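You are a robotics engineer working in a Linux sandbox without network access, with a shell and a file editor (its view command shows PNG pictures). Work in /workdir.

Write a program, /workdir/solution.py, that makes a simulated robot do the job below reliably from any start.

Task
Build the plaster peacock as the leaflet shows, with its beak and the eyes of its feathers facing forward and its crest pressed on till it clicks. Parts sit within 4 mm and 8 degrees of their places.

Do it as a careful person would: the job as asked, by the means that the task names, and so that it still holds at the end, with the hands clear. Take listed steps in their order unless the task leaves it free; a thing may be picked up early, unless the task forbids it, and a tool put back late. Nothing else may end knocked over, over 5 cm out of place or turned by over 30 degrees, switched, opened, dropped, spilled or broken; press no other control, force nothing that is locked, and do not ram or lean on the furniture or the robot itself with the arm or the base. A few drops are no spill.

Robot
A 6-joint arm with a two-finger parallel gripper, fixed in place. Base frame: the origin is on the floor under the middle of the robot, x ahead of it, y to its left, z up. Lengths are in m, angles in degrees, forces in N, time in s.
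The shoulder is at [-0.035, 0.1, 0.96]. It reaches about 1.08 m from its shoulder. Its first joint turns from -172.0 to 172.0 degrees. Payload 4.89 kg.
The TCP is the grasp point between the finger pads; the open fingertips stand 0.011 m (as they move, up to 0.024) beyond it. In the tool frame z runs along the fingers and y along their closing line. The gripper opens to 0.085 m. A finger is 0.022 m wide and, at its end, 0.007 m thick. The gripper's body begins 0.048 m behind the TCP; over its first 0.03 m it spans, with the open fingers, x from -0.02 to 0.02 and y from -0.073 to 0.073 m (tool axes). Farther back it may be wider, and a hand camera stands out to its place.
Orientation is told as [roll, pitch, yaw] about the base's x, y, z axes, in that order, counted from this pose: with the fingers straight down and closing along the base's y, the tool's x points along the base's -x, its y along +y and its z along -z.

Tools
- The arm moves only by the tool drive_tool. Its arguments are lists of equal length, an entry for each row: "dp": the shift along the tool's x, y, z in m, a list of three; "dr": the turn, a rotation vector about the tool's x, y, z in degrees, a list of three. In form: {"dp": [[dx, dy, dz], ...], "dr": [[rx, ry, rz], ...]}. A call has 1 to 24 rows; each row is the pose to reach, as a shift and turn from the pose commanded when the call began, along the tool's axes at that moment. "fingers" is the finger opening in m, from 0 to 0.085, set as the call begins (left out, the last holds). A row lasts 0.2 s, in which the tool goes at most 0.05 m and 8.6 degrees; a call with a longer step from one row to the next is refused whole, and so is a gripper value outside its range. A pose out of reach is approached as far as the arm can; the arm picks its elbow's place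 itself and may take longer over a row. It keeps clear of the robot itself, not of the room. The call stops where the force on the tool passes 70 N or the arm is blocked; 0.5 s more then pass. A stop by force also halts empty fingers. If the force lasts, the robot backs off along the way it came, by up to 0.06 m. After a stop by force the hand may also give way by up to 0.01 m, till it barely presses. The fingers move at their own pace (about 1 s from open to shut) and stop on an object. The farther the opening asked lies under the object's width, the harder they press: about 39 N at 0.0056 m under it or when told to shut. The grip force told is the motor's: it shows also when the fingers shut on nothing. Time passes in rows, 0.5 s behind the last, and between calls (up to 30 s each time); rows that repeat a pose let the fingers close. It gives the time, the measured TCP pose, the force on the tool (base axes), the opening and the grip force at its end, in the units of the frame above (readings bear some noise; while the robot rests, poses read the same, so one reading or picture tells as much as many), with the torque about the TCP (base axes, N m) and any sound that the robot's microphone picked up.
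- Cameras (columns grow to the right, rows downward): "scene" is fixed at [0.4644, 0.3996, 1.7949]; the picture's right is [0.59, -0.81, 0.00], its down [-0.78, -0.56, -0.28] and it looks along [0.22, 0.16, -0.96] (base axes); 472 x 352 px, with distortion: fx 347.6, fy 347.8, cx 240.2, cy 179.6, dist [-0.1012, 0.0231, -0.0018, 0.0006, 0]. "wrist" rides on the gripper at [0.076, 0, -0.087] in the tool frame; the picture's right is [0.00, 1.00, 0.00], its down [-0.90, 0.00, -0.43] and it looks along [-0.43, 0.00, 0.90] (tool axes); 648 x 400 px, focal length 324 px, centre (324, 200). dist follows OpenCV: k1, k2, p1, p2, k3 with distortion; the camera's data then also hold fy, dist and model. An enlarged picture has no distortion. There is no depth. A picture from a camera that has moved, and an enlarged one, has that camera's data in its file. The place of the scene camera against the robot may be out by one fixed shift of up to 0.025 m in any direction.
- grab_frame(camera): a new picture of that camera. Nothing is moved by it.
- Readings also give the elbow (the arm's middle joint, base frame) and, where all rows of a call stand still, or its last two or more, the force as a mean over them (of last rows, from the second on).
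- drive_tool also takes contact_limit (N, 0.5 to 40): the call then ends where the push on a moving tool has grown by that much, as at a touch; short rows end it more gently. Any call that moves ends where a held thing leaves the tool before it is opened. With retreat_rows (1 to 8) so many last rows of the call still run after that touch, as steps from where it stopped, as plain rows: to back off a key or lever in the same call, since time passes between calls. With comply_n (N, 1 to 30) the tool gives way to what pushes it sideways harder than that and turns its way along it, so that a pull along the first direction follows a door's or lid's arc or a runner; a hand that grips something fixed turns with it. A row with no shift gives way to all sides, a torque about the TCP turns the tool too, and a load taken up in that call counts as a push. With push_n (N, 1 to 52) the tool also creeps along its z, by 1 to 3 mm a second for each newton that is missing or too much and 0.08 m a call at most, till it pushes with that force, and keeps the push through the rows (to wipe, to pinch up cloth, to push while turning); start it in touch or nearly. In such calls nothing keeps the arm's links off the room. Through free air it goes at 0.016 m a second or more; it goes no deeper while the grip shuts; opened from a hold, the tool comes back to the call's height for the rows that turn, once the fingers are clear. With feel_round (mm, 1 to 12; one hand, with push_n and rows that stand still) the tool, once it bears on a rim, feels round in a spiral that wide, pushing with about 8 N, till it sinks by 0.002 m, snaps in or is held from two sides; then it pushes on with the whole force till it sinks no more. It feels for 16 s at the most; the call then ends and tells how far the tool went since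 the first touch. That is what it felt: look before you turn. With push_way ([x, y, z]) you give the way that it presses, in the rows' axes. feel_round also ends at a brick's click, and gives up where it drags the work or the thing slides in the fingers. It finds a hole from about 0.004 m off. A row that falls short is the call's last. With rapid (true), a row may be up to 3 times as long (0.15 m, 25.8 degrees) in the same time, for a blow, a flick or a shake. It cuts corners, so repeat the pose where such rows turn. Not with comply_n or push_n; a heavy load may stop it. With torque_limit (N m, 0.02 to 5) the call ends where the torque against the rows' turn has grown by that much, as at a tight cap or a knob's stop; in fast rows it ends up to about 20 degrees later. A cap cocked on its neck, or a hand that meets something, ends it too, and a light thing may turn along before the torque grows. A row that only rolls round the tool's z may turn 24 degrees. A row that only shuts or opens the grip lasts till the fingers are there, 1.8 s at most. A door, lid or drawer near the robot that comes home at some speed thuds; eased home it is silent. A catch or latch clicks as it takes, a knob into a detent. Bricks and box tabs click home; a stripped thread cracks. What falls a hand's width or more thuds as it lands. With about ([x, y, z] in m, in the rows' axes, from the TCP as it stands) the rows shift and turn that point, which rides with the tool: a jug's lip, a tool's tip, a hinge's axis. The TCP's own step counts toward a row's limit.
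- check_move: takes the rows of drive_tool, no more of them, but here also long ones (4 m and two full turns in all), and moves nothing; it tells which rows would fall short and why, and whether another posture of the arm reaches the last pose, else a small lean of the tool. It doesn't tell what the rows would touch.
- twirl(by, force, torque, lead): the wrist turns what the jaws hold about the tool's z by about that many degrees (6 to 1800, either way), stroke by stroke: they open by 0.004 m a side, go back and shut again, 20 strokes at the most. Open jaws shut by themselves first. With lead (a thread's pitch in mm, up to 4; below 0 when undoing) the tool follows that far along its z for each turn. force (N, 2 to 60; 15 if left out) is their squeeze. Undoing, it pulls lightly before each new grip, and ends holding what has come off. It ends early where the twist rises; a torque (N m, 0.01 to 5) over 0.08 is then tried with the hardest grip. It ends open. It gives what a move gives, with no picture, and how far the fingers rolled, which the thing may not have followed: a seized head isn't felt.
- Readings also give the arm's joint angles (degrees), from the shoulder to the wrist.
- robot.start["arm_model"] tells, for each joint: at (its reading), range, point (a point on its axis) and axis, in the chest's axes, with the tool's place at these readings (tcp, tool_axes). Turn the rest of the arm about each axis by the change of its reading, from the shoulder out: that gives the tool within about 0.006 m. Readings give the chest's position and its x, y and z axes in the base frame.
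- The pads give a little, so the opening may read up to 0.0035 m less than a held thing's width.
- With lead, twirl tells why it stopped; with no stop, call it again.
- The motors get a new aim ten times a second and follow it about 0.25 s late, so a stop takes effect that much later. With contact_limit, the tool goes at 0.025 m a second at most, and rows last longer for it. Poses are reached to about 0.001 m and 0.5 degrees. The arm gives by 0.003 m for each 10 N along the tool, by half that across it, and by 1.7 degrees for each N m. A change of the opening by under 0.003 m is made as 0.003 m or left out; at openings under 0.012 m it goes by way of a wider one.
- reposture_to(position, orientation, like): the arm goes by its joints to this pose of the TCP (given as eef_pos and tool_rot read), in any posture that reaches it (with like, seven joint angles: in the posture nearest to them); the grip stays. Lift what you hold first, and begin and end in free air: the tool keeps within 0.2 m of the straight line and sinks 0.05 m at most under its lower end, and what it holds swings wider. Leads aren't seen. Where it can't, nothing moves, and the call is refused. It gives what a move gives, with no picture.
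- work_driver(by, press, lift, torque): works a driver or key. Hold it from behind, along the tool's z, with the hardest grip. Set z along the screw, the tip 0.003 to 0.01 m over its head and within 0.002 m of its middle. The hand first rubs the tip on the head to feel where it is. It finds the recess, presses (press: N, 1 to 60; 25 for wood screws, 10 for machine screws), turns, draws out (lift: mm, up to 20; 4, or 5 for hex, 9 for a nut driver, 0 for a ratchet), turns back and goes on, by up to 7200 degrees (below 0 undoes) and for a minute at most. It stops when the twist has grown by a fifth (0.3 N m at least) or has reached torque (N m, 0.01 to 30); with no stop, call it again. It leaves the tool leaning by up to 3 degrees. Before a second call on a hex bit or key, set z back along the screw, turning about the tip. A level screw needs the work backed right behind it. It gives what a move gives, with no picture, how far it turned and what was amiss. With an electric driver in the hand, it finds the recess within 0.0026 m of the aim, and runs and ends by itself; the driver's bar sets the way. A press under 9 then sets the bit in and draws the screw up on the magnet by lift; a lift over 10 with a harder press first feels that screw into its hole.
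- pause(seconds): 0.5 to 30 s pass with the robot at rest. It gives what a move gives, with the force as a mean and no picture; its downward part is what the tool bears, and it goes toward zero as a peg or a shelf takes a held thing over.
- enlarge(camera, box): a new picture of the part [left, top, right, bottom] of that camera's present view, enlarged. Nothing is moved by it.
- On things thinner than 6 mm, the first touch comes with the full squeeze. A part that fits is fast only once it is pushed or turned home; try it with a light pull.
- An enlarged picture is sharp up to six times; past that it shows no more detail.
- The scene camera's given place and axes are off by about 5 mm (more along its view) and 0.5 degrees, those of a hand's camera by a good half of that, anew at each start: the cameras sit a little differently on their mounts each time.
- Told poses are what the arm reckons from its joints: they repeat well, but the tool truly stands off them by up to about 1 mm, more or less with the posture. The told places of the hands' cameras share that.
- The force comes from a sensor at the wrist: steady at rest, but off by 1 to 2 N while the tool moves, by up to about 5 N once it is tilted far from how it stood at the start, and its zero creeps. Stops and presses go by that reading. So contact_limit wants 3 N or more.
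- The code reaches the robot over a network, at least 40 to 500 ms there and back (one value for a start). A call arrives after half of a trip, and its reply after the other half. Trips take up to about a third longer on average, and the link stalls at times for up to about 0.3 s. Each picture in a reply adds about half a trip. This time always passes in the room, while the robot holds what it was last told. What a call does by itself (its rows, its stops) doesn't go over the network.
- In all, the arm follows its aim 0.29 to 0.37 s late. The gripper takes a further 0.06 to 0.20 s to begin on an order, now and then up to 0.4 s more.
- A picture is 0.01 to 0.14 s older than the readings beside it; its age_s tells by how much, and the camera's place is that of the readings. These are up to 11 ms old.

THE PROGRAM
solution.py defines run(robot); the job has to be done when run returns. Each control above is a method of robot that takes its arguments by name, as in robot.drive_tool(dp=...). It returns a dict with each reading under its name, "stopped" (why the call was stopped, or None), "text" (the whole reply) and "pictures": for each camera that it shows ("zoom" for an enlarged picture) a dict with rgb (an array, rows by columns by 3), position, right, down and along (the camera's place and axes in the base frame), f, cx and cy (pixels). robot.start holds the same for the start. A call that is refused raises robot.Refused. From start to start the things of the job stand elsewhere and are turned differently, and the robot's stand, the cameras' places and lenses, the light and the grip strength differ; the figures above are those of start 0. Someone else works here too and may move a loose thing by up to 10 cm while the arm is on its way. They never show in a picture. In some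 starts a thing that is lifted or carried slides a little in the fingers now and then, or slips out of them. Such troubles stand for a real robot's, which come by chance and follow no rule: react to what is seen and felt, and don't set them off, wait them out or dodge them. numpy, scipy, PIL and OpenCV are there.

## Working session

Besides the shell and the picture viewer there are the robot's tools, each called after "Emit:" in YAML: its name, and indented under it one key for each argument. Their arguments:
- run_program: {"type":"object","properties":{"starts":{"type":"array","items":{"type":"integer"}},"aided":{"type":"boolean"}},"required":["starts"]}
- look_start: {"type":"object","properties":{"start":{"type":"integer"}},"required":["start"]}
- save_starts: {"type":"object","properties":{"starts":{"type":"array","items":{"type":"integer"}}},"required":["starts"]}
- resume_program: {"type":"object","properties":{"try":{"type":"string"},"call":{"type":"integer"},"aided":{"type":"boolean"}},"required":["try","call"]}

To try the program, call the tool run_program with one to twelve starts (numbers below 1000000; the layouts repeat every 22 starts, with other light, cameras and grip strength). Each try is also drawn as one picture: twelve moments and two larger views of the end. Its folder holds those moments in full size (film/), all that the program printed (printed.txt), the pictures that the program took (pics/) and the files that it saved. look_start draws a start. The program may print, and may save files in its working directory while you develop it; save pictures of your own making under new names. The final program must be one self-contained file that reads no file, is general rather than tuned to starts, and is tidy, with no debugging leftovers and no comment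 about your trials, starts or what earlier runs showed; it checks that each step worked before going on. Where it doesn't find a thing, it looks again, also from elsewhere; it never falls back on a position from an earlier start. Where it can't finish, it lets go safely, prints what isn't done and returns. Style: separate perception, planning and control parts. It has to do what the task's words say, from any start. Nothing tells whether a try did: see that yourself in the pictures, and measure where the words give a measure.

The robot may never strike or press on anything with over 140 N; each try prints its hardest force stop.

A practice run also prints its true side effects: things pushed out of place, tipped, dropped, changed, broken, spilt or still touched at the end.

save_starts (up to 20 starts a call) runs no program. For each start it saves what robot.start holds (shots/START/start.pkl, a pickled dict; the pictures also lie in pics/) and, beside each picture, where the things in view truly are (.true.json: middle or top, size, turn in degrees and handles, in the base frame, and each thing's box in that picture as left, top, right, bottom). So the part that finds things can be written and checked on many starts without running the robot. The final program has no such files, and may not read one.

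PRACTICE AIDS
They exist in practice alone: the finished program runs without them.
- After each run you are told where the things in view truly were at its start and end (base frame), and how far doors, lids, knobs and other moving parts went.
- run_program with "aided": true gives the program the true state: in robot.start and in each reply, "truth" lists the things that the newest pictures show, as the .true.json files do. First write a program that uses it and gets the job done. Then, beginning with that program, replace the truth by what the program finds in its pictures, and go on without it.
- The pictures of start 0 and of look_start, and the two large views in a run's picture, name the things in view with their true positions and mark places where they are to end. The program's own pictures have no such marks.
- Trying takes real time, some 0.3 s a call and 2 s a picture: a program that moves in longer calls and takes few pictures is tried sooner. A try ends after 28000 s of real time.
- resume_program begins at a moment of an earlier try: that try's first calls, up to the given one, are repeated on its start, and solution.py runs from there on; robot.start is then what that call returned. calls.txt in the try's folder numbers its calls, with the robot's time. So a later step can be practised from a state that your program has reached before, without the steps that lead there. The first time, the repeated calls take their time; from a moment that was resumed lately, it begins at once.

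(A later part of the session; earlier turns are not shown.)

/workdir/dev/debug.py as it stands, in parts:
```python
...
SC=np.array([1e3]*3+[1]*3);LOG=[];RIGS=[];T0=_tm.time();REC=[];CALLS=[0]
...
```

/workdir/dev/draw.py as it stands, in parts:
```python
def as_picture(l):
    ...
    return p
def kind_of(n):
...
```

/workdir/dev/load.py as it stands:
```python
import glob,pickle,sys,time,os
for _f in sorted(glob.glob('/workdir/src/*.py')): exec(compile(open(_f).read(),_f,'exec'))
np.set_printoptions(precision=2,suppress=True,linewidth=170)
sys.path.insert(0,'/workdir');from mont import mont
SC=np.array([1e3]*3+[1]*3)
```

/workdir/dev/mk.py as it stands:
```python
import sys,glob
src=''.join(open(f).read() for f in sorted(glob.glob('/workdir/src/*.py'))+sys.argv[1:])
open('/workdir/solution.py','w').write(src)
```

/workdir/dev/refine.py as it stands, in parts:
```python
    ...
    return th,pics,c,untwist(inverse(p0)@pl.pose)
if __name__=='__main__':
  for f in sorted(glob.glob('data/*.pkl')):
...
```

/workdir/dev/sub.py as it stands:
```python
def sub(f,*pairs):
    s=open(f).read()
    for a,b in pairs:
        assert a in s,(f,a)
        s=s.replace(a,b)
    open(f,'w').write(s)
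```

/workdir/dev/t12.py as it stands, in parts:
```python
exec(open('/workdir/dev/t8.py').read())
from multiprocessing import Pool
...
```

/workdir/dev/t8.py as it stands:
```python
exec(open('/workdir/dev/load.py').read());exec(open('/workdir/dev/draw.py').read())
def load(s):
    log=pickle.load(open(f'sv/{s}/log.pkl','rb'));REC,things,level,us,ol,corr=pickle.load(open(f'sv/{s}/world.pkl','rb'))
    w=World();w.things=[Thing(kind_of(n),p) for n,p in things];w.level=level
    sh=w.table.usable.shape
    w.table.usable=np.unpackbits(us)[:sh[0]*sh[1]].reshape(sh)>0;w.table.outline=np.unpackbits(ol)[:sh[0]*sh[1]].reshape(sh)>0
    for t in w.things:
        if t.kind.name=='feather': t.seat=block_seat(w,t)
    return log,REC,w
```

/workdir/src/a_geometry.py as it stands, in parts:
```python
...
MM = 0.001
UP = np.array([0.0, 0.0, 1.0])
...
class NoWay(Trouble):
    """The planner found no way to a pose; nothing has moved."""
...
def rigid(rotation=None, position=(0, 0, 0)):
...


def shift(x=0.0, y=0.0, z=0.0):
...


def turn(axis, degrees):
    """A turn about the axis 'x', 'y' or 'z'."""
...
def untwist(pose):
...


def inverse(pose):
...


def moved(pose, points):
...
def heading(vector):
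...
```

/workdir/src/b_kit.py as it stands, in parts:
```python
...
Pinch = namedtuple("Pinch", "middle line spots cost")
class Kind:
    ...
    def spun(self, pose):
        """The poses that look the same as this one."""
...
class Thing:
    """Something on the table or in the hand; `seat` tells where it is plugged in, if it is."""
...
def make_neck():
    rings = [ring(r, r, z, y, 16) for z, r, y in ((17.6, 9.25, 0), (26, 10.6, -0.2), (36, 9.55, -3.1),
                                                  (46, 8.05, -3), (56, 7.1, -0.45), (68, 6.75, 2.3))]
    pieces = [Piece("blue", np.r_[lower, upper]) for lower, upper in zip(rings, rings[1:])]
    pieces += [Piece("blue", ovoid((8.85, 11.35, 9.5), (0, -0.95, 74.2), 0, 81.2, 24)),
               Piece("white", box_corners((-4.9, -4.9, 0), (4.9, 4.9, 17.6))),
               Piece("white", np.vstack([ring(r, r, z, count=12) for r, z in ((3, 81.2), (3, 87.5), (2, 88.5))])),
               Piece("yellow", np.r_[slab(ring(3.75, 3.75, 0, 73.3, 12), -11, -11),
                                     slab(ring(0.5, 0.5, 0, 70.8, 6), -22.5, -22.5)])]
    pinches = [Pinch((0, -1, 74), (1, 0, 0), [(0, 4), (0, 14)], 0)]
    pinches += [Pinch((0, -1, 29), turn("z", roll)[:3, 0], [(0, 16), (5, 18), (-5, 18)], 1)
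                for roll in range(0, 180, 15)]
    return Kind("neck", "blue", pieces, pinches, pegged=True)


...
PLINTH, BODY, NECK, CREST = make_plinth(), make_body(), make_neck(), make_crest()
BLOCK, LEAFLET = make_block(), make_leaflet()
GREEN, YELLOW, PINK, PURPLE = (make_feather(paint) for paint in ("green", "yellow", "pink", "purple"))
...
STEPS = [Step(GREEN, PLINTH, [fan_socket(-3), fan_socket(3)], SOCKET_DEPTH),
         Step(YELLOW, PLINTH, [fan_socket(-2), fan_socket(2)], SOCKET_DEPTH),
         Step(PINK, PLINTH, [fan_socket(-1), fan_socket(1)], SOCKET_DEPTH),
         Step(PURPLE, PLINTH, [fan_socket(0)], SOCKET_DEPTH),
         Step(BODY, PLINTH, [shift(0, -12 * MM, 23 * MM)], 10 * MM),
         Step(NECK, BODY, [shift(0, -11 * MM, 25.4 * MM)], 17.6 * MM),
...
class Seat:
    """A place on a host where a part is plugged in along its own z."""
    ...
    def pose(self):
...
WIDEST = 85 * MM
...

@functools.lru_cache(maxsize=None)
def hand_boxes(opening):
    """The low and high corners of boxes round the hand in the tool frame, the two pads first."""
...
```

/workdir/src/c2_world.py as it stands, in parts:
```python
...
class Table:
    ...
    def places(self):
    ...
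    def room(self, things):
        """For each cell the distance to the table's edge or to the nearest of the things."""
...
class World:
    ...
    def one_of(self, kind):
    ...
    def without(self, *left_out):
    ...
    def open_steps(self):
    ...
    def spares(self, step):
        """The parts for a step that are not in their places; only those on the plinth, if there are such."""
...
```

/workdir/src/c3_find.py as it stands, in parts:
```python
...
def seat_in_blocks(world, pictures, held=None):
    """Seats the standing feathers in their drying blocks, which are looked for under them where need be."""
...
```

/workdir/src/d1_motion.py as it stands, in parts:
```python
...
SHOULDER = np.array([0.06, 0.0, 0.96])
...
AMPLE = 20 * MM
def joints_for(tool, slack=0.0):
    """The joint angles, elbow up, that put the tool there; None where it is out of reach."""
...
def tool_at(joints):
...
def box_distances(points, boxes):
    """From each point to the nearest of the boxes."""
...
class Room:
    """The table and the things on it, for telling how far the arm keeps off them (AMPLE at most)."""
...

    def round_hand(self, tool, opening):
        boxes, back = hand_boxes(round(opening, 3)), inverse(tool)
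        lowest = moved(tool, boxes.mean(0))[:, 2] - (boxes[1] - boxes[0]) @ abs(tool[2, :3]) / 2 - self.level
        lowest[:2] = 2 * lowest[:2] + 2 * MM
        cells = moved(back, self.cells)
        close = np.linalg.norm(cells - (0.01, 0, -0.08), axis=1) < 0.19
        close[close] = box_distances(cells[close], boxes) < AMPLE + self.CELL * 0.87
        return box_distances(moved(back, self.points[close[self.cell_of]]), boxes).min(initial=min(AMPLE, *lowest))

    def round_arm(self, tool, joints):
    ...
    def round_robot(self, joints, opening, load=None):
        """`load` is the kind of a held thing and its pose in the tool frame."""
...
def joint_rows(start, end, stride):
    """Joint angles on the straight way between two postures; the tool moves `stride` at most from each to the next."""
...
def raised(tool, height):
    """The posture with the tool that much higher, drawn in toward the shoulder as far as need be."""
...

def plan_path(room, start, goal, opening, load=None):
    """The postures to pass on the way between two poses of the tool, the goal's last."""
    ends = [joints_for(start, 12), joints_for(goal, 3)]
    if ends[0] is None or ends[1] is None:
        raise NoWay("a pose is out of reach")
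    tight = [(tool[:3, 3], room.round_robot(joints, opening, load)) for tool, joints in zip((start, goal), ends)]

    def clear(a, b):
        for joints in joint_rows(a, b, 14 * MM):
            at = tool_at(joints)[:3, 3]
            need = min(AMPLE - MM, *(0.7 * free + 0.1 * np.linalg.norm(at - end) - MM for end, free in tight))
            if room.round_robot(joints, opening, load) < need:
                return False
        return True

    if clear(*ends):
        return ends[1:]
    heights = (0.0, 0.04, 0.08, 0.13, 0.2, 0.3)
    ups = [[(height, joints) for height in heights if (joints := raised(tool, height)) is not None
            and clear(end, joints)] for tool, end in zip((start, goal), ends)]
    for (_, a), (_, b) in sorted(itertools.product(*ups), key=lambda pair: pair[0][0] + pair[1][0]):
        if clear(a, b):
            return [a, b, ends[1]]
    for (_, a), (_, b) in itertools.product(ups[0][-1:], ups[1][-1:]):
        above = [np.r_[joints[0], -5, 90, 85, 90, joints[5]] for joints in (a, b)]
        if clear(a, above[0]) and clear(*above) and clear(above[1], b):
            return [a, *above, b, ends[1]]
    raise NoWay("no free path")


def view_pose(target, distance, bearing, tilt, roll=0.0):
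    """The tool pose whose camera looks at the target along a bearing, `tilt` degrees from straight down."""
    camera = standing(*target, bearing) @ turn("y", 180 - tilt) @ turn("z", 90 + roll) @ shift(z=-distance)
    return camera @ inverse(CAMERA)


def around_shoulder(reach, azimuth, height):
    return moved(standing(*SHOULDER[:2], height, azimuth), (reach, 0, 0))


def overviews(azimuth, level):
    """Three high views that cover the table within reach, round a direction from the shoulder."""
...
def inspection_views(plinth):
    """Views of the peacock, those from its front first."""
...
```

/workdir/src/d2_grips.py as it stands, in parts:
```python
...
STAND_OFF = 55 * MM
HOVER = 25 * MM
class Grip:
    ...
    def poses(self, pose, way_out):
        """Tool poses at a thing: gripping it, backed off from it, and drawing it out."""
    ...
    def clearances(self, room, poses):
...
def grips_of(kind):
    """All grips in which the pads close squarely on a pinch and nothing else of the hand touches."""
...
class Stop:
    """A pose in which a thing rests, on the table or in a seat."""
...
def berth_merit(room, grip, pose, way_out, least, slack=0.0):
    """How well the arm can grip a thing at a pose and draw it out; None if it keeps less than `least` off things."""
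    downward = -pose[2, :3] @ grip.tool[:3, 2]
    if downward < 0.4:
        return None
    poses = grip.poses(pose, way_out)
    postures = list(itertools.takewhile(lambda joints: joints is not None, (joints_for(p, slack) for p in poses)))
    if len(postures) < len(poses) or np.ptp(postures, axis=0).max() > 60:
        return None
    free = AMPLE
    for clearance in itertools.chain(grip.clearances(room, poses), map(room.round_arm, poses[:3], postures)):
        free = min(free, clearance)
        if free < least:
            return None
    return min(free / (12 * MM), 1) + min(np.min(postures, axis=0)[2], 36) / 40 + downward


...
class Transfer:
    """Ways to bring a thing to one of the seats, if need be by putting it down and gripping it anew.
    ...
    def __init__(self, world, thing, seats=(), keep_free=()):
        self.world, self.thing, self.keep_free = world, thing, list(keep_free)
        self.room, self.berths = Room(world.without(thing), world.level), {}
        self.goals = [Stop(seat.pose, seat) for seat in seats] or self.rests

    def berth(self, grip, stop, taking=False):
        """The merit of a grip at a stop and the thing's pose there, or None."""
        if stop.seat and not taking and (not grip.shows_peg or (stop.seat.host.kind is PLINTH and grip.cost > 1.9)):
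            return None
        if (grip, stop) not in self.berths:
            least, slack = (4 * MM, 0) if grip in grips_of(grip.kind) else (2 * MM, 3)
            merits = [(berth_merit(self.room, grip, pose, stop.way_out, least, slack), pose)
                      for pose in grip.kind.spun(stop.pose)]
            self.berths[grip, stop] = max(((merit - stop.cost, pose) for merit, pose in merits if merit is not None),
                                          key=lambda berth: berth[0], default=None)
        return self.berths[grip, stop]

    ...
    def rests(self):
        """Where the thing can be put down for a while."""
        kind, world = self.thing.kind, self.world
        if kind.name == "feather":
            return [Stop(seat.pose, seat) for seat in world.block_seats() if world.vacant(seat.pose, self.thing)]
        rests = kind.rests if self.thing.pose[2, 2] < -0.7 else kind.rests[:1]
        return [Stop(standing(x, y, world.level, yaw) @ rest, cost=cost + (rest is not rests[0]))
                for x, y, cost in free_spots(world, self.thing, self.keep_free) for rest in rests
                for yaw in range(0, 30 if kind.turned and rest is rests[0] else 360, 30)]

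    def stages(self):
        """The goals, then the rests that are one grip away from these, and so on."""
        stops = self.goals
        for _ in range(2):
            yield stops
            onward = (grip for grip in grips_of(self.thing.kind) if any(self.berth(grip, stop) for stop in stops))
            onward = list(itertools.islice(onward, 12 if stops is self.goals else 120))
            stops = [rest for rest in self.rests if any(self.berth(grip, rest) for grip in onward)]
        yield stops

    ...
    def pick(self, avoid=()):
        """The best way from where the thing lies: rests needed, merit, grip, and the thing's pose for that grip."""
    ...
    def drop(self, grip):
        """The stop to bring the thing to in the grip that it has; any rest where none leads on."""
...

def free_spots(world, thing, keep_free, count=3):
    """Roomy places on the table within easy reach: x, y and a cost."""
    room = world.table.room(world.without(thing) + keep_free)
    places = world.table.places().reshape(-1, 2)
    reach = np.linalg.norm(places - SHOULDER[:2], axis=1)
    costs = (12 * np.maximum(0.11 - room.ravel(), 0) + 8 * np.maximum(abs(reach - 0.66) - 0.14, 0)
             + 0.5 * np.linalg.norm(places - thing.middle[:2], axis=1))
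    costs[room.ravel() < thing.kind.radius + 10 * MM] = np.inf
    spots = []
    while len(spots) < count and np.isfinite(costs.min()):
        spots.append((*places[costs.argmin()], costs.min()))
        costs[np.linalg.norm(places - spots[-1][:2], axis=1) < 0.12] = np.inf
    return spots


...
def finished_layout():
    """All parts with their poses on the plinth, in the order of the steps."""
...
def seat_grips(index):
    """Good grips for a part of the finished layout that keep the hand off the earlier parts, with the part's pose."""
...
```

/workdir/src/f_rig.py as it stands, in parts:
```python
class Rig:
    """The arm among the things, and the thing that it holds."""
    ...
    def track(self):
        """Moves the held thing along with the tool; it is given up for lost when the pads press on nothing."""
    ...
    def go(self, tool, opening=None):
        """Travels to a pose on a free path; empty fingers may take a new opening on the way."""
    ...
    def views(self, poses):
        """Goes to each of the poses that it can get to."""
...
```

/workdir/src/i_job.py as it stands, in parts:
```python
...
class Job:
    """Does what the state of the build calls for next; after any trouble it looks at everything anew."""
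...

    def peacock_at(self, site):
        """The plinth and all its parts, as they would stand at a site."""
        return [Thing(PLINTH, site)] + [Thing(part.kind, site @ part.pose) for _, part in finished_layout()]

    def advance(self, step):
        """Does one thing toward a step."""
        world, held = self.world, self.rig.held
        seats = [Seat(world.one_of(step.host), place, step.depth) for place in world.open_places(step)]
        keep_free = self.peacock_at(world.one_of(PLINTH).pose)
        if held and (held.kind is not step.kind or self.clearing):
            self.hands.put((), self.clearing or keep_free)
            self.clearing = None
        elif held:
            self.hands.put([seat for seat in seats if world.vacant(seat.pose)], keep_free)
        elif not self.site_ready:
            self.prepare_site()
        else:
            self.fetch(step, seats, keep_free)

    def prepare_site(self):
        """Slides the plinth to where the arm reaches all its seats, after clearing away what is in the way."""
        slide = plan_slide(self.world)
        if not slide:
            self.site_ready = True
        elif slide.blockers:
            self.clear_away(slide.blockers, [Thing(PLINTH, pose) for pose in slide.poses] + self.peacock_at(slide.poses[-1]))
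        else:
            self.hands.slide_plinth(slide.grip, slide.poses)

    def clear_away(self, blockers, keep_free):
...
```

```bash
cd /workdir; cat > dev/dry.py <<'E'
exec(open('/workdir/dev/t8.py').read())
from multiprocessing import Pool
class FA:
    def __init__(s): s.pose=next(overviews(50,.74));s.width=WIDEST;s.squeeze=20;s.len=0
    def fingers(s,o): s.width=o
    def sweep(s,ps):
        for p in ps: s.pose=tool_at(p)
class FH:
    def __init__(s,rig,out): s.rig=rig;s.w=rig.world;s.failed_grips=[];s.out=out
    def take(s,t,seats,kf):
        p=Transfer(s.w,t,seats,kf).pick()
        if not p: raise NoWay('take '+str(t))
        t.pose=p.pose;r=s.rig;r.go(t.pose@p.grip.tool@shift(z=-STAND_OFF),p.grip.opening)
        r.arm.pose=rigid(position=Stop(t.pose,t.seat).way_out)@t.pose@p.grip.tool;r.held,r.grip,t.seat=t,p.grip,None;r.arm.width=p.grip.width;r.track()
        s.out.append(f'{str(t)[:2]}{p.grip.cost:.1f}')
    def put(s,seats,kf):
        r=s.rig;t=r.held;st=Transfer(s.w,t,seats,kf).drop(r.grip)
        if not st: raise NoWay('put '+str(t))
        r.go(rigid(position=st.way_out)@st.pose@r.grip.tool);t.pose=st.pose;t.seat=st.seat;r.held=None
        r.arm.pose=st.pose@r.grip.tool@shift(z=-STAND_OFF);r.arm.width=r.grip.opening
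        if not st.seat or st.seat.host.kind is BLOCK: s.out.append('REST')
    def slide_plinth(s,g,poses):
        r=s.rig;r.go(poses[0]@g.tool@shift(z=-STAND_OFF),g.opening);s.w.put(s.w.one_of(PLINTH),poses[-1]);r.arm.pose=poses[-1]@g.tool@shift(z=-STAND_OFF);s.out.append('SLIDE%.0f'%heading(poses[-1][:,0]))
def dry(w):
    out=[];j=Job.__new__(Job);j.rig=Rig.__new__(Rig);j.rig.arm=FA();j.rig.world=j.world=w;j.rig.held=j.rig.grip=None
    j.hands=FH(j.rig,out);j.site_ready=False;j.clearing=None;t0=time.process_time()
    try:
        for n in range(70):
            if not w.open_steps(): break
            j.advance(w.open_steps()[0])
        out.append('views %d'%len(list(j.rig.views(inspection_views(w.one_of(PLINTH))))) if not w.open_steps() else 'LOOP')
    except Trouble as e: out.append(f'FAIL {e}')
    return f'{time.process_time()-t0:.0f}s '+' '.join(out)
def one(s):
    log,REC,w=load(s)
    seat_in_blocks(w,[as_picture(l) for l in log if l[0]=='survey'])
    return f'{s} '+dry(w)
if __name__=='__main__' and 'dry' in sys.argv[0]:
  [grips_of(k) for k in (GREEN,YELLOW,PINK,PURPLE,BODY,NECK,CREST,PLINTH)];[len(seat_grips(i)) for i in range(10)]
  with Pool(2) as P:
    for r in P.imap(one,[int(a) for a in sys.argv[1:]] or range(22)): print(r,flush=True)
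E
timeout 570 python dev/dry.py
```

```text
0 19s SLIDE-36 gr0.2 gr0.0 REST gr0.3 ye0.0 ye0.2 pi0.0 pi0.0 pu0.0 bo0.1 ne1.1 REST ne0.0 cr0.2 views 8
1 22s SLIDE-15 gr0.1 gr0.0 REST gr0.3 ye0.0 ye0.1 pi0.0 pi0.2 pu0.1 bo0.1 ne0.0 cr0.1 views 8
2 23s SLIDE-35 gr0.4 gr0.1 REST gr0.0 REST gr0.2 ye0.0 ye0.1 pi0.0 pi0.4 pu0.0 bo0.1 ne0.0 cr0.1 views 8
3 20s gr0.0 gr0.1 ye0.0 ye0.0 pi0.0 pi0.1 pu0.0 bo0.1 ne0.0 cr0.1 views 7
4 21s SLIDE4 gr0.0 gr0.0 REST gr0.5 ye0.0 ye0.1 pi0.0 pi0.2 pu0.0 bo0.1 ne0.0 cr0.3 views 9
5 29s SLIDE173 gr0.0 gr0.3 ye0.0 ye0.1 pi0.0 pi0.0 pu0.0 bo1.3 REST bo0.1 ne0.0 cr0.1 views 7
6 15s gr0.0 gr0.0 ye0.0 ye0.0 pi0.0 pi0.2 pu0.0 bo0.1 ne0.1 cr0.1 views 7
7 61s bo0.0 REST cr0.1 REST SLIDE-45 gr0.3 gr0.1 REST gr0.4 ye0.0 ye0.1 pi0.0 pi0.4 pu0.0 bo0.1 ne0.8 REST ne0.0 cr0.1 views 8
8 9s SLIDE-44 gr0.1 gr0.1 ye0.0 ye0.0 pi0.0 pi0.0 pu0.0 bo0.1 FAIL there is no way to bring the neck to its place
9 31s SLIDE161 gr0.0 gr0.0 REST gr0.4 ye0.0 ye0.0 pi0.0 pi0.0 pu0.1 bo1.3 REST bo0.1 ne0.0 cr0.1 views 6
10 24s SLIDE163 gr0.1 gr0.0 REST gr0.3 ye0.0 ye0.1 pi0.0 pi0.0 pu0.0 bo0.1 ne0.0 cr0.1 views 7
11 20s SLIDE102 gr0.0 gr0.4 ye0.0 ye0.0 pi0.0 pi0.0 pu0.0 bo1.1 ne0.0 cr0.1 views 9
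12 17s SLIDE-28 gr0.4 gr0.0 REST gr0.3 ye0.0 ye0.2 pi0.0 pi0.1 pu0.0 FAIL there is no way to bring the body to its place
13 17s SLIDE-7 gr0.0 gr0.0 REST gr0.3 ye0.0 ye0.1 pi0.0 pi0.1 pu0.0 bo0.0 REST bo0.1 ne0.0 cr0.3 views 9
14 30s SLIDE-43 gr0.1 gr0.0 ye0.0 ye0.1 REST ye0.0 pi0.2 pi2.0 REST pi0.0 pu0.4 bo0.0 REST bo0.1 ne0.0 cr0.2 FAIL no free path
15 19s SLIDE101 gr0.0 gr0.0 REST gr0.3 ye0.0 ye0.1 pi0.0 pi0.0 pu0.0 bo1.1 ne0.0 cr0.1 views 9
16 21s SLIDE105 gr0.0 gr0.0 REST gr0.3 ye0.0 ye0.1 pi0.0 pi0.0 pu0.0 bo0.1 ne0.0 cr0.6 FAIL no free path
17 18s SLIDE-17 gr0.0 gr0.0 REST gr0.5 ye0.0 ye0.1 pi0.0 pi0.2 pu0.0 bo0.1 ne0.0 cr0.1 views 9
18 30s bo0.0 REST SLIDE166 gr0.0 gr0.0 REST gr0.3 ye0.0 ye0.1 REST ye0.1 pi0.0 pi0.0 pu0.2 bo0.1 FAIL no free path
19 22s SLIDE-57 gr0.0 gr0.1 ye0.0 ye0.1 pi0.0 pi0.0 pu0.0 bo0.1 ne0.0 cr0.2 views 7
20 16s SLIDE-28 gr0.1 gr0.0 REST gr0.3 ye0.0 ye0.2 pi0.0 pi0.1 pu0.0 FAIL there is no way to bring the body to its place
21 21s SLIDE-179 gr0.0 gr0.0 REST gr0.3 ye0.0 ye0.1 pi0.0 pi0.2 pu0.0 bo0.1 ne0.0 cr0.1 views 9
```

```bash
cd /workdir; cat > dev/t13.py <<'E'
exec(open('/workdir/dev/dry.py').read().split("if __name__")[0])
from collections import Counter
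def why(room,grip,pose,way_out,least=4*MM):
    if -pose[2,:3]@grip.tool[:3,2]<.4: return 'tilt'
    poses=grip.poses(pose,way_out);J=[joints_for(p) for p in poses]
    if any(j is None for j in J): return 'reach%d'%[j is None for j in J].index(True)
    if np.ptp(J,axis=0).max()>60: return 'wrap'
    c=list(grip.clearances(room,poses))
    if min(c)<least: return 'hand%d'%np.argmin(c)
    if min(map(room.round_arm,poses[:3],J))<least: return 'arm'
    return 'ok'
if 't13' in sys.argv[0]:
  for s,k in ((12,BODY),(20,BODY),(8,NECK)):
    log,REC,w=load(s);seat_in_blocks(w,[as_picture(l) for l in log if l[0]=='survey']);print(s,dry(w))
    t=w.one_of(k);room=Room(w.without(t),w.level)
    print(t.middle,np.linalg.norm((t.middle-SHOULDER)[:2]),heading(t.middle-SHOULDER),heading(t.pose[:,0]))
    R=[(why(room,g,t.pose,UP*.0375),g) for g in grips_of(k)];print(Counter(r for r,g in R))
    for r,g in [x for x in R if x[0]=='ok'][:6]: print('  ',g.cost,g.shows_peg,untwist(g.tool@turn('x',180))*SC)
    T=Transfer(w,t,[Seat(w.one_of(st.host),st.places[0],st.depth) for st in STEPS if st.kind is k])
    print([len(x) for x in T.stages()],len(T.rests),free_spots(w,t,[]))
E
python dev/t13.py
```

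```text
12 26s SLIDE-28 gr0.4 gr0.0 REST gr0.3 ye0.0 ye0.2 pi0.0 pi0.1 pu0.0 FAIL there is no way to bring the body to its place
[0.45 0.89 0.76] 0.9764551568948887 66.25467381100233 27.00551710642922
Counter({'tilt': 460, 'reach0': 180, 'hand0': 52, 'arm': 21, 'hand3': 7})
[1, 33, 36] 36 [(np.float64(0.8140000000000001), np.float64(0.2540000000000002), np.float64(0.36725934171697866)), (np.float64(0.5660000000000001), np.float64(0.4620000000000002), np.float64(0.5249089732701964)), (np.float64(0.32600000000000007), np.float64(0.694), np.float64(0.5559522203264563))]
20 15s SLIDE-28 gr0.1 gr0.0 REST gr0.3 ye0.0 ye0.2 pi0.0 pi0.1 pu0.0 FAIL there is no way to bring the body to its place
[0.51 0.85 0.76] 0.9576125595576465 62.14146128448495 -170.69222259078754
Counter({'tilt': 460, 'reach0': 156, 'hand0': 66, 'arm': 20, 'hand3': 10, 'hand1': 5, 'reach1': 2, 'hand2': 1})
[1, 32, 36] 36 [(np.float64(0.81), np.float64(0.25800000000000023), np.float64(0.33090814329053037)), (np.float64(0.3380000000000001), np.float64(0.69), np.float64(0.4171537601257901)), (np.float64(0.6140000000000003), np.float64(0.42200000000000015), np.float64(0.4443240629656108))]
8 9s SLIDE-44 gr0.1 gr0.1 ye0.0 ye0.0 pi0.0 pi0.0 pu0.0 bo0.1 FAIL there is no way to bring the neck to its place
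[0.8  0.48 0.75] 0.8826703567887365 33.08168579345243 149.23322850630936
Counter({'tilt': 1788, 'hand1': 244, 'reach0': 234, 'hand0': 60, 'reach2': 21, 'ok': 12, 'reach1': 5})
   3.4 True [ -15.48    3.04   29.   -119.27   15.7   119.27]
   3.4 True [-15.48   3.04  29.   -11.77 -89.44 -11.77]
   3.5 True [ -17.5     3.58   24.33 -148.44   19.54   85.7 ]
   3.5 True [ -18.02    3.72   27.54 -139.6    18.38   97.75]
   3.5 True [ -17.99    3.71   30.8  -129.86   17.1   108.96]
   3.5 True [ -17.41    3.56   34.   -119.27   15.7   119.27]
[1, 34, 36] 36 [(np.float64(0.8220000000000001), np.float64(0.17800000000000016), np.float64(0.15230877838911716)), (np.float64(0.6499999999999999), np.float64(0.32200000000000006), np.float64(0.3433241377941035)), (np.float64(0.562), np.float64(0.40600000000000014), np.float64(0.3963539683355702))]
```

```bash
cd /workdir; cat > dev/t14.py <<'E'
exec(open('/workdir/dev/t13.py').read())
for s,k in ((12,BODY),(20,BODY),(9,BODY),(5,BODY)):
    log,REC,w=load(s);seat_in_blocks(w,[as_picture(l) for l in log if l[0]=='survey'])
    t=w.one_of(k)
    print(s,'at start',Counter(why(Room(w.without(t),w.level),g,t.pose,UP*.0375) for g in grips_of(k)))
    p0=t.pose;print(dry(w));t.pose=p0
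    ok=[g for g in grips_of(k) if why(Room([],w.level),g,t.pose,UP*.0375)=='ok'];print(' free',len(ok))
    for o in w.without(t):
        c=Counter(why(Room([o],w.level),g,t.pose,UP*.0375) for g in ok)
        if c['ok']<len(ok): print('   ',o,o.middle,dict(c))
    room=Room(w.without(t),w.level)
    for g in ok:
        if why(room,g,t.pose,UP*.0375)=='arm':
            P=g.poses(t.pose,UP*.0375);print('      arm %.1f'%g.cost,[round(room.round_arm(p,joints_for(p))*1e3) for p in P[:3]],joints_for(P[0]))
E
python dev/t14.py | awk '!/      arm/ || ++n%4==0'
```

```text
12 at start Counter({'tilt': 460, 'reach0': 180, 'hand0': 44, 'hand3': 19, 'ok': 17})
23s SLIDE-28 gr0.4 gr0.0 REST gr0.3 ye0.0 ye0.2 pi0.0 pi0.1 pu0.0 FAIL there is no way to bring the body to its place
 free 31
    plinth [0.5  0.64 0.79] {'ok': 25, 'arm': 3, 'hand0': 2, 'hand3': 1}
    pink feather [0.49 0.69 0.87] {'arm': 24, 'hand5': 1, 'hand0': 1, 'hand3': 2, 'hand2': 2, 'ok': 1}
    pink feather [0.55 0.66 0.87] {'arm': 20, 'hand3': 2, 'ok': 9}
    yellow feather [0.46 0.71 0.85] {'arm': 26, 'hand3': 1, 'hand0': 4}
    yellow feather [0.57 0.65 0.85] {'arm': 14, 'ok': 17}
    purple feather [0.52 0.68 0.87] {'arm': 24, 'hand3': 4, 'ok': 3}
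    green feather [0.59 0.64 0.82] {'ok': 26, 'arm': 5}
    green feather [0.44 0.72 0.82] {'ok': 18, 'arm': 10, 'hand3': 1, 'hand0': 2}
    crest [0.44 0.55 0.75] {'ok': 30, 'arm': 1}
    block [0.27 0.84 0.75] {'ok': 27, 'hand1': 1, 'hand0': 3}
    block [0.72 0.47 0.75] {'ok': 29, 'arm': 2}
      arm 0.5 [-77, -41, -25] [ 49.34  75.55  35.66 129.05  53.46 -61.77]
      arm 1.1 [-29, 8, 23] [ 54.63  77.57  23.75 115.31  75.38 -45.58]
      arm 1.4 [-32, 6, 22] [ 56.81  76.22  26.88 120.25  84.06 104.38]
      arm 1.7 [-70, -53, -48] [ 46.71  84.74  17.8  108.26  40.16  97.3 ]
      arm 3.3 [-37, -12, 10] [  62.62   76.11   33.12  134.51  106.9  -148.17]
20 at start Counter({'tilt': 460, 'reach0': 156, 'hand0': 81, 'hand3': 9, 'ok': 8, 'hand1': 4, 'reach1': 2})
16s SLIDE-28 gr0.1 gr0.0 REST gr0.3 ye0.0 ye0.2 pi0.0 pi0.1 pu0.0 FAIL there is no way to bring the body to its place
 free 39
    plinth [0.52 0.61 0.79] {'ok': 31, 'hand3': 4, 'hand0': 2, 'arm': 2}
    pink feather [0.51 0.66 0.87] {'arm': 27, 'hand3': 2, 'hand0': 8, 'ok': 2}
    pink feather [0.57 0.63 0.87] {'arm': 21, 'hand3': 4, 'ok': 14}
    yellow feather [0.49 0.68 0.85] {'arm': 29, 'hand0': 7, 'hand3': 3}
    yellow feather [0.6  0.62 0.85] {'ok': 27, 'arm': 10, 'hand3': 2}
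    neck [0.51 0.48 0.78] {'ok': 33, 'arm': 6}
    purple feather [0.54 0.65 0.87] {'arm': 24, 'hand3': 6, 'hand2': 3, 'hand0': 2, 'ok': 4}
    green feather [0.47 0.69 0.82] {'ok': 26, 'hand3': 4, 'arm': 7, 'hand0': 2}
    green feather [0.62 0.61 0.82] {'ok': 36, 'arm': 3}
    block [0.32 0.84 0.75] {'ok': 32, 'hand0': 6, 'hand1': 1}
    block [0.74 0.48 0.76] {'ok': 37, 'arm': 2}
      arm 0.3 [-48, -17, 0] [ 48.18  69.63  44.97 134.9   67.35 132.84]
      arm 1.1 [-22, 16, 31] [ 49.45  76.03  25.8  111.02  72.25 -63.5 ]
      arm 1.4 [-22, 15, 30] [ 56.28  76.63  24.7  114.54  98.2  -58.99]
      arm 1.4 [-33, 4, 22] [ 53.8   71.22  37.8  127.33  88.83 -61.69]
      arm 3.3 [-41, -14, 9] [  59.94   75.76   32.94  129.22  113.07 -133.59]
9 at start Counter({'tilt': 460, 'reach0': 206, 'hand0': 19, 'ok': 16, 'arm': 12, 'reach1': 4, 'hand3': 3})
30s SLIDE161 gr0.0 gr0.0 REST gr0.4 ye0.0 ye0.0 pi0.0 pi0.0 pu0.1 bo1.3 REST bo0.1 ne0.0 cr0.1 views 6
 free 31
    plinth [0.52 0.62 0.79] {'ok': 28, 'arm': 3}
    pink feather [0.48 0.59 0.87] {'arm': 23, 'ok': 8}
    pink feather [0.54 0.57 0.87] {'ok': 26, 'arm': 5}
    yellow feather [0.57 0.56 0.85] {'ok': 28, 'arm': 3}
    yellow feather [0.45 0.6  0.85] {'ok': 20, 'arm': 11}
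    green feather [0.43 0.61 0.82] {'ok': 28, 'arm': 3}
    green feather [0.59 0.56 0.82] {'ok': 30, 'arm': 1}
    neck [0.53 0.65 0.83] {'ok': 26, 'arm': 5}
    crest [0.53 0.64 0.88] {'ok': 22, 'arm': 9}
    purple feather [0.51 0.58 0.87] {'ok': 22, 'arm': 9}
    block [0.29 0.75 0.76] {'ok': 28, 'arm': 2, 'hand0': 1}
      arm 1.0 [-8, 23, 36] [  60.53   75.37   28.68  121.79   93.62 -113.14]
      arm 1.4 [-8, 25, 40] [  59.     77.16   23.63  115.6    87.75 -100.13]
      arm 1.4 [1, 29, 46] [ 61.77  78.    22.84 117.04  98.38  82.47]
      arm 1.5 [-18, 9, 17] [  61.47   72.33   38.34  134.61   97.32 -126.88]
      arm 3.1 [-26, 8, 17] [ 57.38  74.09  32.55 124.65  81.49 -25.7 ]
      arm 3.7 [-77, -68, -57] [ 53.85  71.47  57.17 174.36  67.41 158.92]
5 at start Counter({'tilt': 460, 'reach0': 202, 'hand0': 37, 'ok': 14, 'arm': 3, 'hand3': 2, 'hand1': 2})
26s SLIDE173 gr0.0 gr0.3 ye0.0 ye0.1 pi0.0 pi0.0 pu0.0 bo1.3 REST bo0.1 ne0.0 cr0.1 views 7
 free 25
    plinth [0.48 0.61 0.79] {'ok': 24, 'arm': 1}
    pink feather [0.44 0.57 0.87] {'ok': 20, 'arm': 5}
    pink feather [0.51 0.57 0.87] {'ok': 24, 'arm': 1}
    yellow feather [0.41 0.58 0.85] {'ok': 20, 'arm': 5}
    green feather [0.39 0.58 0.82] {'ok': 22, 'arm': 3}
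    crest [0.48 0.64 0.88] {'ok': 20, 'arm': 5}
    purple feather [0.48 0.57 0.87] {'ok': 22, 'arm': 3}
    neck [0.48 0.64 0.83] {'ok': 22, 'arm': 3}
    block [0.26 0.78 0.76] {'ok': 20, 'hand0': 4, 'arm': 1}
      arm 3.7 [-76, -67, -69] [ 60.31  72.07  55.57 171.05  61.87 153.13]
```

```bash
cd /workdir; python - <<'E'
exec(open('dev/sub.py').read())
sub('src/b_kit.py',
('''    pinches += [Pinch((0, -1, 29), turn("z", roll)[:3, 0], [(0, 16), (5, 18), (-5, 18)], 1)
                for roll in range(0, 180, 15)]''','''    pinches += [Pinch(middle, turn("z", roll)[:3, 0], [(0, 16), (5, 18), (-5, 18)], 1)
                for middle in ((0, -1, 29), (0, -3, 42)) for roll in range(0, 180, 20)]'''))
sub('src/d2_grips.py',
('''        self.room, self.berths = Room(world.without(thing), world.level), {}
''','''        self.room, self.berths = Room(world.without(thing), world.level), {}
        self.later_room = Room(world.without(thing) + self.keep_free, world.level)
'''),
('''            merits = [(berth_merit(self.room, grip''','''            room = self.room if taking or stop.seat else self.later_room
            merits = [(berth_merit(room, grip'''),
('''kind.rests if self.thing.pose[2, 2] < -0.7 else''','''kind.rests if self.thing.pose[2, 2] < 0.7 else'''),
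('''12 if stops is self.goals else 120))''','''12 if stops is self.goals and self.thing.pose[2, 2] > 0.7 else 150))'''),
('''def free_spots(''','''def stranded_parts(world):
    """The small parts that can be taken up now, but not once the steps before theirs are done."""
    site, built, stranded = world.one_of(PLINTH).pose, [], []
    for step, part in finished_layout():
        thing = next(iter(world.spares(step)), None)
        if thing and thing.kind.name != "feather" and not thing.seat:
            gone = {other.kind for other in built}
            room = Room([other for other in world.without(thing) if other.kind not in gone] + built, world.level)
            if not any(berth_merit(room, grip, pose, UP * HOVER, 7 * MM, -3) is not None
                       for grip in grips_of(thing.kind) for pose in thing.kind.spun(thing.pose)):
                stranded += [thing] if Transfer(world, thing, (), peacock_at(site)).pick() else []
        built.append(Thing(part.kind, site @ part.pose))
    return stranded


def free_spots('''),
('''@functools.lru_cache(maxsize=None)
def seat_grips''','''def peacock_at(site):
    """The plinth and all its parts, as they would stand at a site."""
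    return [Thing(PLINTH, site)] + [Thing(part.kind, site @ part.pose) for _, part in finished_layout()]


@functools.lru_cache(maxsize=None)
def seat_grips'''))
sub('src/i_job.py',('''    def peacock_at(self, site):
        """The plinth and all its parts, as they would stand at a site."""
        return [Thing(PLINTH, site)] + [Thing(part.kind, site @ part.pose) for _, part in finished_layout()]

''',''),('self.peacock_at','peacock_at'),
('''        if not slide:
            self.site_ready = True
''','''        stranded = not slide and stranded_parts(self.world)
        if stranded:
            self.clear_away(stranded, peacock_at(self.world.one_of(PLINTH).pose))
        elif not slide:
            self.site_ready = True
'''))
E
cat > dev/t15.py <<'E'
exec(open('/workdir/dev/dry.py').read().split("if __name__")[0])
_pp=plan_path
def plan_path(room,start,goal,opening,load=None):
    try: return _pp(room,start,goal,opening,load)
    except NoWay as e:
        if sys._getframe(2).f_code.co_name=='views': raise
        print(e)
        for tool in (start,goal):
            j=joints_for(tool,12);print(tool[:3,3],j,room.round_robot(j,opening,load))
            for h in (.04,.08,.13,.2,.3):
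                r=raised(tool,h);print('   ',h,r,r is not None and np.array([room.round_robot(x,opening,load)*1e3 for x in joint_rows(j,r,14*MM)]).round())
        raise
for s in map(int,sys.argv[1:]): print(one(s))
E
python dev/t15.py 14 16 18 8 12 20
```

```text
no free path
[0.65 0.69 0.81] [ 40.95  72.75  21.97  94.81  89.83 -64.05] 0.016982114230510634
    0.04 [ 40.95  72.17  17.31  89.57  89.83 -64.05] [18. 19. 20. 20.]
    0.08 [ 40.75  64.75  26.34  91.19  89.83 -64.25] [15. 15. 13. 10.  7.  5.  8.]
    0.13 [ 40.75  65.72  17.09  82.91  89.83 -64.25] [17. 18. 17. 15. 13. 14. 20. 20. 20. 20.]
    0.2 [ 40.55  62.19  13.72  76.    89.83 -64.45] [17. 18. 17. 16. 14. 14. 20. 20. 20. 20. 20. 20. 20. 20. 20. 20.]
    0.3 [ 39.88  48.93  24.07  73.09  89.83 -65.12] [16. 17. 15. 12. 10. 12. 20. 20. 20. 20. 20. 20. 20. 20. 20. 20. 20. 20. 20. 20. 20. 20. 20. 20.]
[0.51 0.59 0.94] [  42.21   37.     71.    108.     90.   -170.24] 0.02
    0.04 [  42.21   35.46   67.5   102.95   90.   -170.24] [20. 20. 20. 20.]
    0.08 [  42.21   34.4    63.28   97.68   90.   -170.24] [20. 20. 20. 20. 20. 20. 20.]
    0.13 [  42.21   33.83   56.87   90.69   90.   -170.24] [20. 20. 20. 20. 20. 20. 20. 20. 20. 20.]
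    0.2 [  42.21   34.84   44.95   79.79   90.   -170.24] [20. 20. 20. 20. 20. 20. 20. 20. 20. 20. 20. 20. 20. 20. 20. 20.]
    0.3 [  41.92   38.04   24.04   62.08   90.   -170.53] [20. 20. 20. 20. 20. 20. 20. 20. 20. 20. 20. 20. 20. 20. 20. 20. 20. 20. 20. 20. 20. 20. 20. 20.]
14 42s SLIDE-43 gr0.1 gr0.0 ye0.0 ye0.1 REST ye0.0 pi0.2 pi2.0 REST pi0.0 pu0.4 bo0.0 REST bo0.1 ne0.0 cr0.2 FAIL no free path
no free path
[0.5  0.4  0.81] [ 25.    30.16 126.62 185.31  79.92 -17.37] 0.004440523161632079
    0.04 [ 25.    24.16 126.15 178.84  79.92 -17.37] [1. 2. 0. 0.]
    0.08 [ 25.    18.6  125.01 172.15  79.92 -17.37] [1. 0. 0. 0. 0. 0. 1.]
    0.13 [ 25.    12.44 122.69 163.66  79.92 -17.37] [ 1.  0.  0.  0.  0.  0.  1.  0.  5. 14. 20.]
    0.2 [ 25.     5.52 117.89 151.94  79.92 -17.37] [ 0.  0.  0.  0.  0.  0.  0.  0.  3.  9. 17. 20. 20. 20. 20. 20. 20.]
    0.3 [ 25.    -0.78 108.26 136.01  79.92 -17.37] [ 0.  0.  0.  0.  0.  0.  0.  0.  4.  5.  9. 17. 20. 20. 20. 20. 20. 20. 20. 20. 20. 20. 20. 20. 20. 20.]
[0.56 0.54 0.93] [  27.44   38.13   72.43  100.68   61.53 -110.08] 0.02
    0.04 [  27.44   36.36   69.27   95.75   61.53 -110.08] [20. 20. 20. 20.]
    0.08 [  27.44   35.04   65.45   90.6    61.53 -110.08] [20. 20. 20. 20. 20. 20. 20.]
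    0.13 [  27.44   34.1    59.6    83.81   61.53 -110.08] [20. 20. 20. 20. 20. 20. 20. 20. 20. 20.]
    0.2 [  27.44   34.41   48.85   73.38   61.53 -110.08] [20. 20. 20. 20. 20. 20. 20. 20. 20. 20. 20. 20. 20. 20. 20. 20.]
    0.3 [  27.44   41.1    22.17   53.38   61.53 -110.08] [20. 20. 20. 20. 20. 20. 20. 20. 20. 20. 20. 20. 20. 20. 20. 20. 20. 20. 20. 20. 20. 20. 20. 20.]
16 25s SLIDE105 gr0.0 gr0.0 REST gr0.3 ye0.0 ye0.1 pi0.0 pi0.0 pu0.0 bo0.1 ne0.0 cr0.6 FAIL no free path
no free path
[0.71 0.4  0.81] [ 15.54  44.67  82.2  132.44  70.76 -73.52] 0.02
    0.04 [ 15.54  41.56  80.99 128.12  70.76 -73.52] [20. 20. 20. 20.]
    0.08 [ 15.54  38.8   79.21 123.59  70.76 -73.52] [20. 20. 20. 20. 20. 20. 20.]
    0.13 [ 15.54  35.88  76.18 117.64  70.76 -73.52] [20. 20. 20. 20. 20. 20. 20. 20. 20. 20.]
    0.2 [ 15.54  32.89  70.35 108.81  70.76 -73.52] [20. 20. 20. 20. 20. 20. 20. 20. 20. 20. 20. 20. 20. 20. 20. 20.]
    0.3 [ 15.54  31.24  58.22  95.03  70.76 -73.52] [20. 20. 20. 20. 20. 20. 20. 20. 20. 20. 20. 20. 20. 20. 20. 20. 20. 20. 20. 20. 20. 20. 20. 20.]
[0.49 0.65 0.83] [ 49.43  61.36  39.76  83.16  98.95 154.37] 0.006688659017808568
    0.04 [ 49.43  60.02  36.46  78.52  98.95 154.37] [ 7.  7. 10. 13.]
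    0.08 [ 49.43  59.38  31.85  73.26  98.95 154.37] [ 7.  9. 13. 15. 14. 14. 13.]
    0.13 [ 49.43  60.08  23.16  65.28  98.95 154.37] [ 8. 11. 17. 17. 18. 17. 16. 16. 15. 18.]
    0.2 [ 49.26  57.43  17.9   57.39  99.   154.21] [ 7.  9. 15. 15. 15. 14. 14. 12. 12. 13. 17. 20. 20. 20. 20. 20.]
    0.3 [ 48.7   46.62  23.08  51.85  99.17 153.67] [ 6.  7. 11.  9.  8.  6.  4.  2.  1.  3. 10. 20. 20. 20. 20. 20. 20. 20. 20. 20. 20. 20. 20. 20.]
18 30s bo0.0 REST SLIDE166 gr0.0 gr0.0 REST gr0.3 ye0.0 ye0.1 REST ye0.1 pi0.0 pi0.0 pu0.2 bo0.1 FAIL no free path
8 18s SLIDE-44 gr0.1 gr0.1 ye0.0 ye0.0 pi0.0 pi0.0 pu0.0 bo0.1 FAIL there is no way to bring the neck to its place
12 24s SLIDE-28 bo0.3 REST gr0.4 gr0.0 REST gr0.3 ye0.0 ye0.2 pi0.0 pi0.1 pu0.0 bo0.1 ne0.0 cr0.1 views 8
20 22s SLIDE-28 bo0.1 REST gr0.1 gr0.0 REST gr0.3 ye0.0 ye0.2 pi0.0 pi0.1 pu0.0 bo0.1 ne0.0 cr0.1 views 8
```

```bash
cd /workdir; python - <<'E'
s=open('src/d1_motion.py').read()
a=s.index('def plan_path');b=s.index('def view_pose')
s=s[:a]+'''def plan_path(room, start, goal, opening, load=None):
    """The postures to pass on the way between two poses of the tool, the goal's last.

    The way keeps well off all things, and an empty hand crosses high, as far as that can be had.
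    """
    ends = [joints_for(start, 12), joints_for(goal, 3)]
    if ends[0] is None or ends[1] is None:
        raise NoWay("a pose is out of reach")
    tight = [(tool[:3, 3], room.round_robot(joints, opening, load)) for tool, joints in zip((start, goal), ends)]

    def clear(*postures):
        for joints in (row for a, b in zip(postures, postures[1:]) for row in joint_rows(a, b, 14 * MM)):
            at = tool_at(joints)[:3, 3]
            if at[2] < room.level + floor and min(math.dist(at[:2], end[:2]) for end, _ in tight) > 0.07:
                return False
            need = min(margin, *(0.7 * free + margin * 5 * math.dist(at, end) for end, free in tight)) - MM
            if room.round_robot(joints, opening, load) < need:
                return False
        return True

    def escapes(tool, end):
        for back, height in itertools.product((0, 0.04, 0.09), (0, 0.04, 0.08, 0.13, 0.2, 0.3)):
            way = [raised(tool @ shift(z=-back), up) for up in sorted({0, height})]
            if all(joints is not None for joints in way) and (not back or margin < AMPLE) and clear(end, *way):
                yield 1.2 * back + height, way

    for margin, floor in ((AMPLE, 0.0 if load else 0.15), (12 * MM, 0.0), (6 * MM, 0.0)):
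        if clear(*ends):
            return ends[1:]
        ways = [sorted(escapes(tool, end), key=lambda way: way[0]) for tool, end in zip((start, goal), ends)]
        for (_, out), (_, home) in sorted(itertools.product(*ways), key=lambda pair: pair[0][0] + pair[1][0]):
            if clear(out[-1], home[-1]):
                return [*out, *home[::-1], ends[1]]
        for (_, out), (_, home) in itertools.product(ways[0][-2:], ways[1][-2:]):
            above = [np.r_[way[-1][0], -5, 90, 85, 90, way[-1][5]] for way in (out, home)]
            if clear(out[-1], *above, home[-1]):
                return [*out, *above, *home[::-1], ends[1]]
    raise NoWay("no free path")


'''+s[b:]
open('src/d1_motion.py','w').write(s)
E
python dev/t15.py 14 16 18
cat > dev/t14.py <<'E'
exec(open('/workdir/dev/t13.py').read())
s,k=8,NECK
log,REC,w=load(s);seat_in_blocks(w,[as_picture(l) for l in log if l[0]=='survey']);print(s,dry(w))
t=w.one_of(k);room=Room(w.without(t),w.level)
print(len(k.rests),[r[2,:3] for r in k.rests])
T=Transfer(w,t,[Seat(w.one_of(st.host),st.places[0],st.depth) for st in STEPS if st.kind is k],peacock_at(w.one_of(PLINTH).pose))
G=grips_of(k);print(len(G))
goal=[g for g in G if T.berth(g,T.goals[0])];print('goal grips',len(goal),[round(g.cost,1) for g in goal][::8])
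for x in T.stages(): print(len(x),Counter(round(r.pose[2,2],1) for r in x))
ly=[r for r in T.rests if r.pose[2,2]<.5];up=[r for r in T.rests if r.pose[2,2]>.5]
lg=[g for g in G if any(T.berth(g,r) for r in ly[:12])];print('lying grips',len(lg),Counter(round(g.cost,1) for g in lg))
ug=[g for g in lg if any(T.berth(g,r) for r in up[:12])];print('lying+upright',len(ug),[G.index(g) for g in ug],Counter(round(g.cost,1) for g in ug),'goal',len([g for g in lg if g in goal]))
E
python dev/t14.py
```

```text
14 42s SLIDE-43 gr0.1 gr0.0 ye0.0 ye0.1 REST ye0.0 pi0.2 pi2.0 REST pi0.0 pu0.4 bo0.0 REST bo0.1 ne0.0 cr0.2 views 7
16 28s SLIDE105 gr0.0 gr0.0 REST gr0.3 ye0.0 ye0.1 pi0.0 pi0.0 pu0.0 bo0.1 ne0.0 cr0.6 views 9
18 52s bo0.0 REST SLIDE166 gr0.0 gr0.0 REST gr0.3 ye0.0 ye0.1 REST ye0.1 pi0.0 pi0.0 pu0.2 bo0.1 ne1.7 cr0.1 views 6
8 32s SLIDE-44 gr0.1 gr0.1 ye0.0 ye0.0 pi0.0 pi0.0 pu0.0 bo0.1 FAIL there is no way to bring the neck to its place
5 [array([0., 0., 1.]), array([-0.98,  0.2 , -0.03]), array([ 0.98,  0.2 , -0.03]), array([-0.56, -0.83, -0.01]), array([ 0.56, -0.83, -0.01])]
3566
goal grips 130 [0.0, 0.3, 1.0, 1.1, 1.2, 1.2, 1.2, 1.3, 1.4, 1.5, 1.7, 1.7, 1.9, 2.1, 2.1, 2.2, 2.3]
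1 Counter({np.float64(1.0): 1})
91 Counter({np.float64(-0.0): 55, np.float64(1.0): 36})
36 Counter({np.float64(1.0): 36})
lying grips 46 Counter({3.6: 15, 3.5: 13, 2.2: 2, 2.3: 2, 2.6: 2, 2.7: 2, 3.0: 2, 3.1: 2, 3.4: 2, 1.5: 1, 1.7: 1, 1.8: 1, 1.9: 1})
lying+upright 5 [414, 581, 707, 917, 951] Counter({2.2: 2, 1.5: 1, 1.7: 1, 1.8: 1}) goal 0
```

```bash
cd /workdir; python - <<'E'
exec(open('dev/sub.py').read())
sub('src/b_kit.py',
('''    pinches += [Pinch(middle, turn("z", roll)[:3, 0], [(0, 16), (5, 18), (-5, 18)], 1)
                for middle in ((0, -1, 29), (0, -3, 42)) for roll in range(0, 180, 20)]''','''    pinches += [Pinch((0, -2.5, z), turn("z", roll)[:3, 0], [(0, 17), (6.5, 19.5), (-6.5, 19.5)], 1)
                for z in (31, 40) for roll in (0, 34, 79, 101, 146)]'''))
sub('src/d2_grips.py',
('''12 if stops is self.goals and self.thing.pose[2, 2] > 0.7 else 150))''','''12 if stops is self.goals and self.thing.pose[2, 2] > 0.7 else None))'''),
('''    if downward < 0.4:
        return None
''','''    if downward < 0.4 or room.over_table(pose @ grip.tool, grip.width) < least:
        return None
'''))
sub('src/d1_motion.py',
('''    def round_hand(self, tool, opening):
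        boxes, back = hand_boxes(round(opening, 3)), inverse(tool)
        lowest = moved(tool, boxes.mean(0))[:, 2] - (boxes[1] - boxes[0]) @ abs(tool[2, :3]) / 2 - self.level
        lowest[:2] = 2 * lowest[:2] + 2 * MM
''','''    def over_table(self, tool, opening):
        """The pads may come nearer to the table than the rest of the hand."""
        low, high = hand_boxes(round(opening, 3))
        lowest = np.minimum(low * tool[2, :3], high * tool[2, :3]).sum(1) + tool[2, 3] - self.level
        return min(AMPLE, lowest[2:].min(), 2 * lowest[:2].min() + 2 * MM)

    def round_hand(self, tool, opening):
        boxes, back = hand_boxes(round(opening, 3)), inverse(tool)
'''),
('''        return box_distances(moved(back, self.points[close[self.cell_of]]), boxes).min(initial=min(AMPLE, *lowest))''',
'''        near = moved(back, self.points[close[self.cell_of]])
        return box_distances(near, boxes).min(initial=self.over_table(tool, opening))'''))
E
python dev/t14.py
```

```text
8 55s SLIDE-44 gr0.1 gr0.1 ye0.0 ye0.0 pi0.0 pi0.0 pu0.0 bo0.1 ne3.5 REST ne1.9 REST ne0.0 cr0.1 views 8
5 [array([0., 0., 1.]), array([-0.98,  0.2 , -0.03]), array([ 0.98,  0.2 , -0.03]), array([-0.56, -0.83, -0.01]), array([ 0.56, -0.83, -0.01])]
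2030
goal grips 46 [1.3, 1.5, 1.7, 1.9, 2.2, 2.3]
1 Counter({np.float64(1.0): 1})
35 Counter({np.float64(1.0): 35})
36 Counter({np.float64(1.0): 36})
lying grips 0 Counter()
lying+upright 0 [] Counter() goal 0
```

```bash
cd /workdir; python dev/mk.py dev/debug.py; python -c "import solution"
```

```text
(no output)
```

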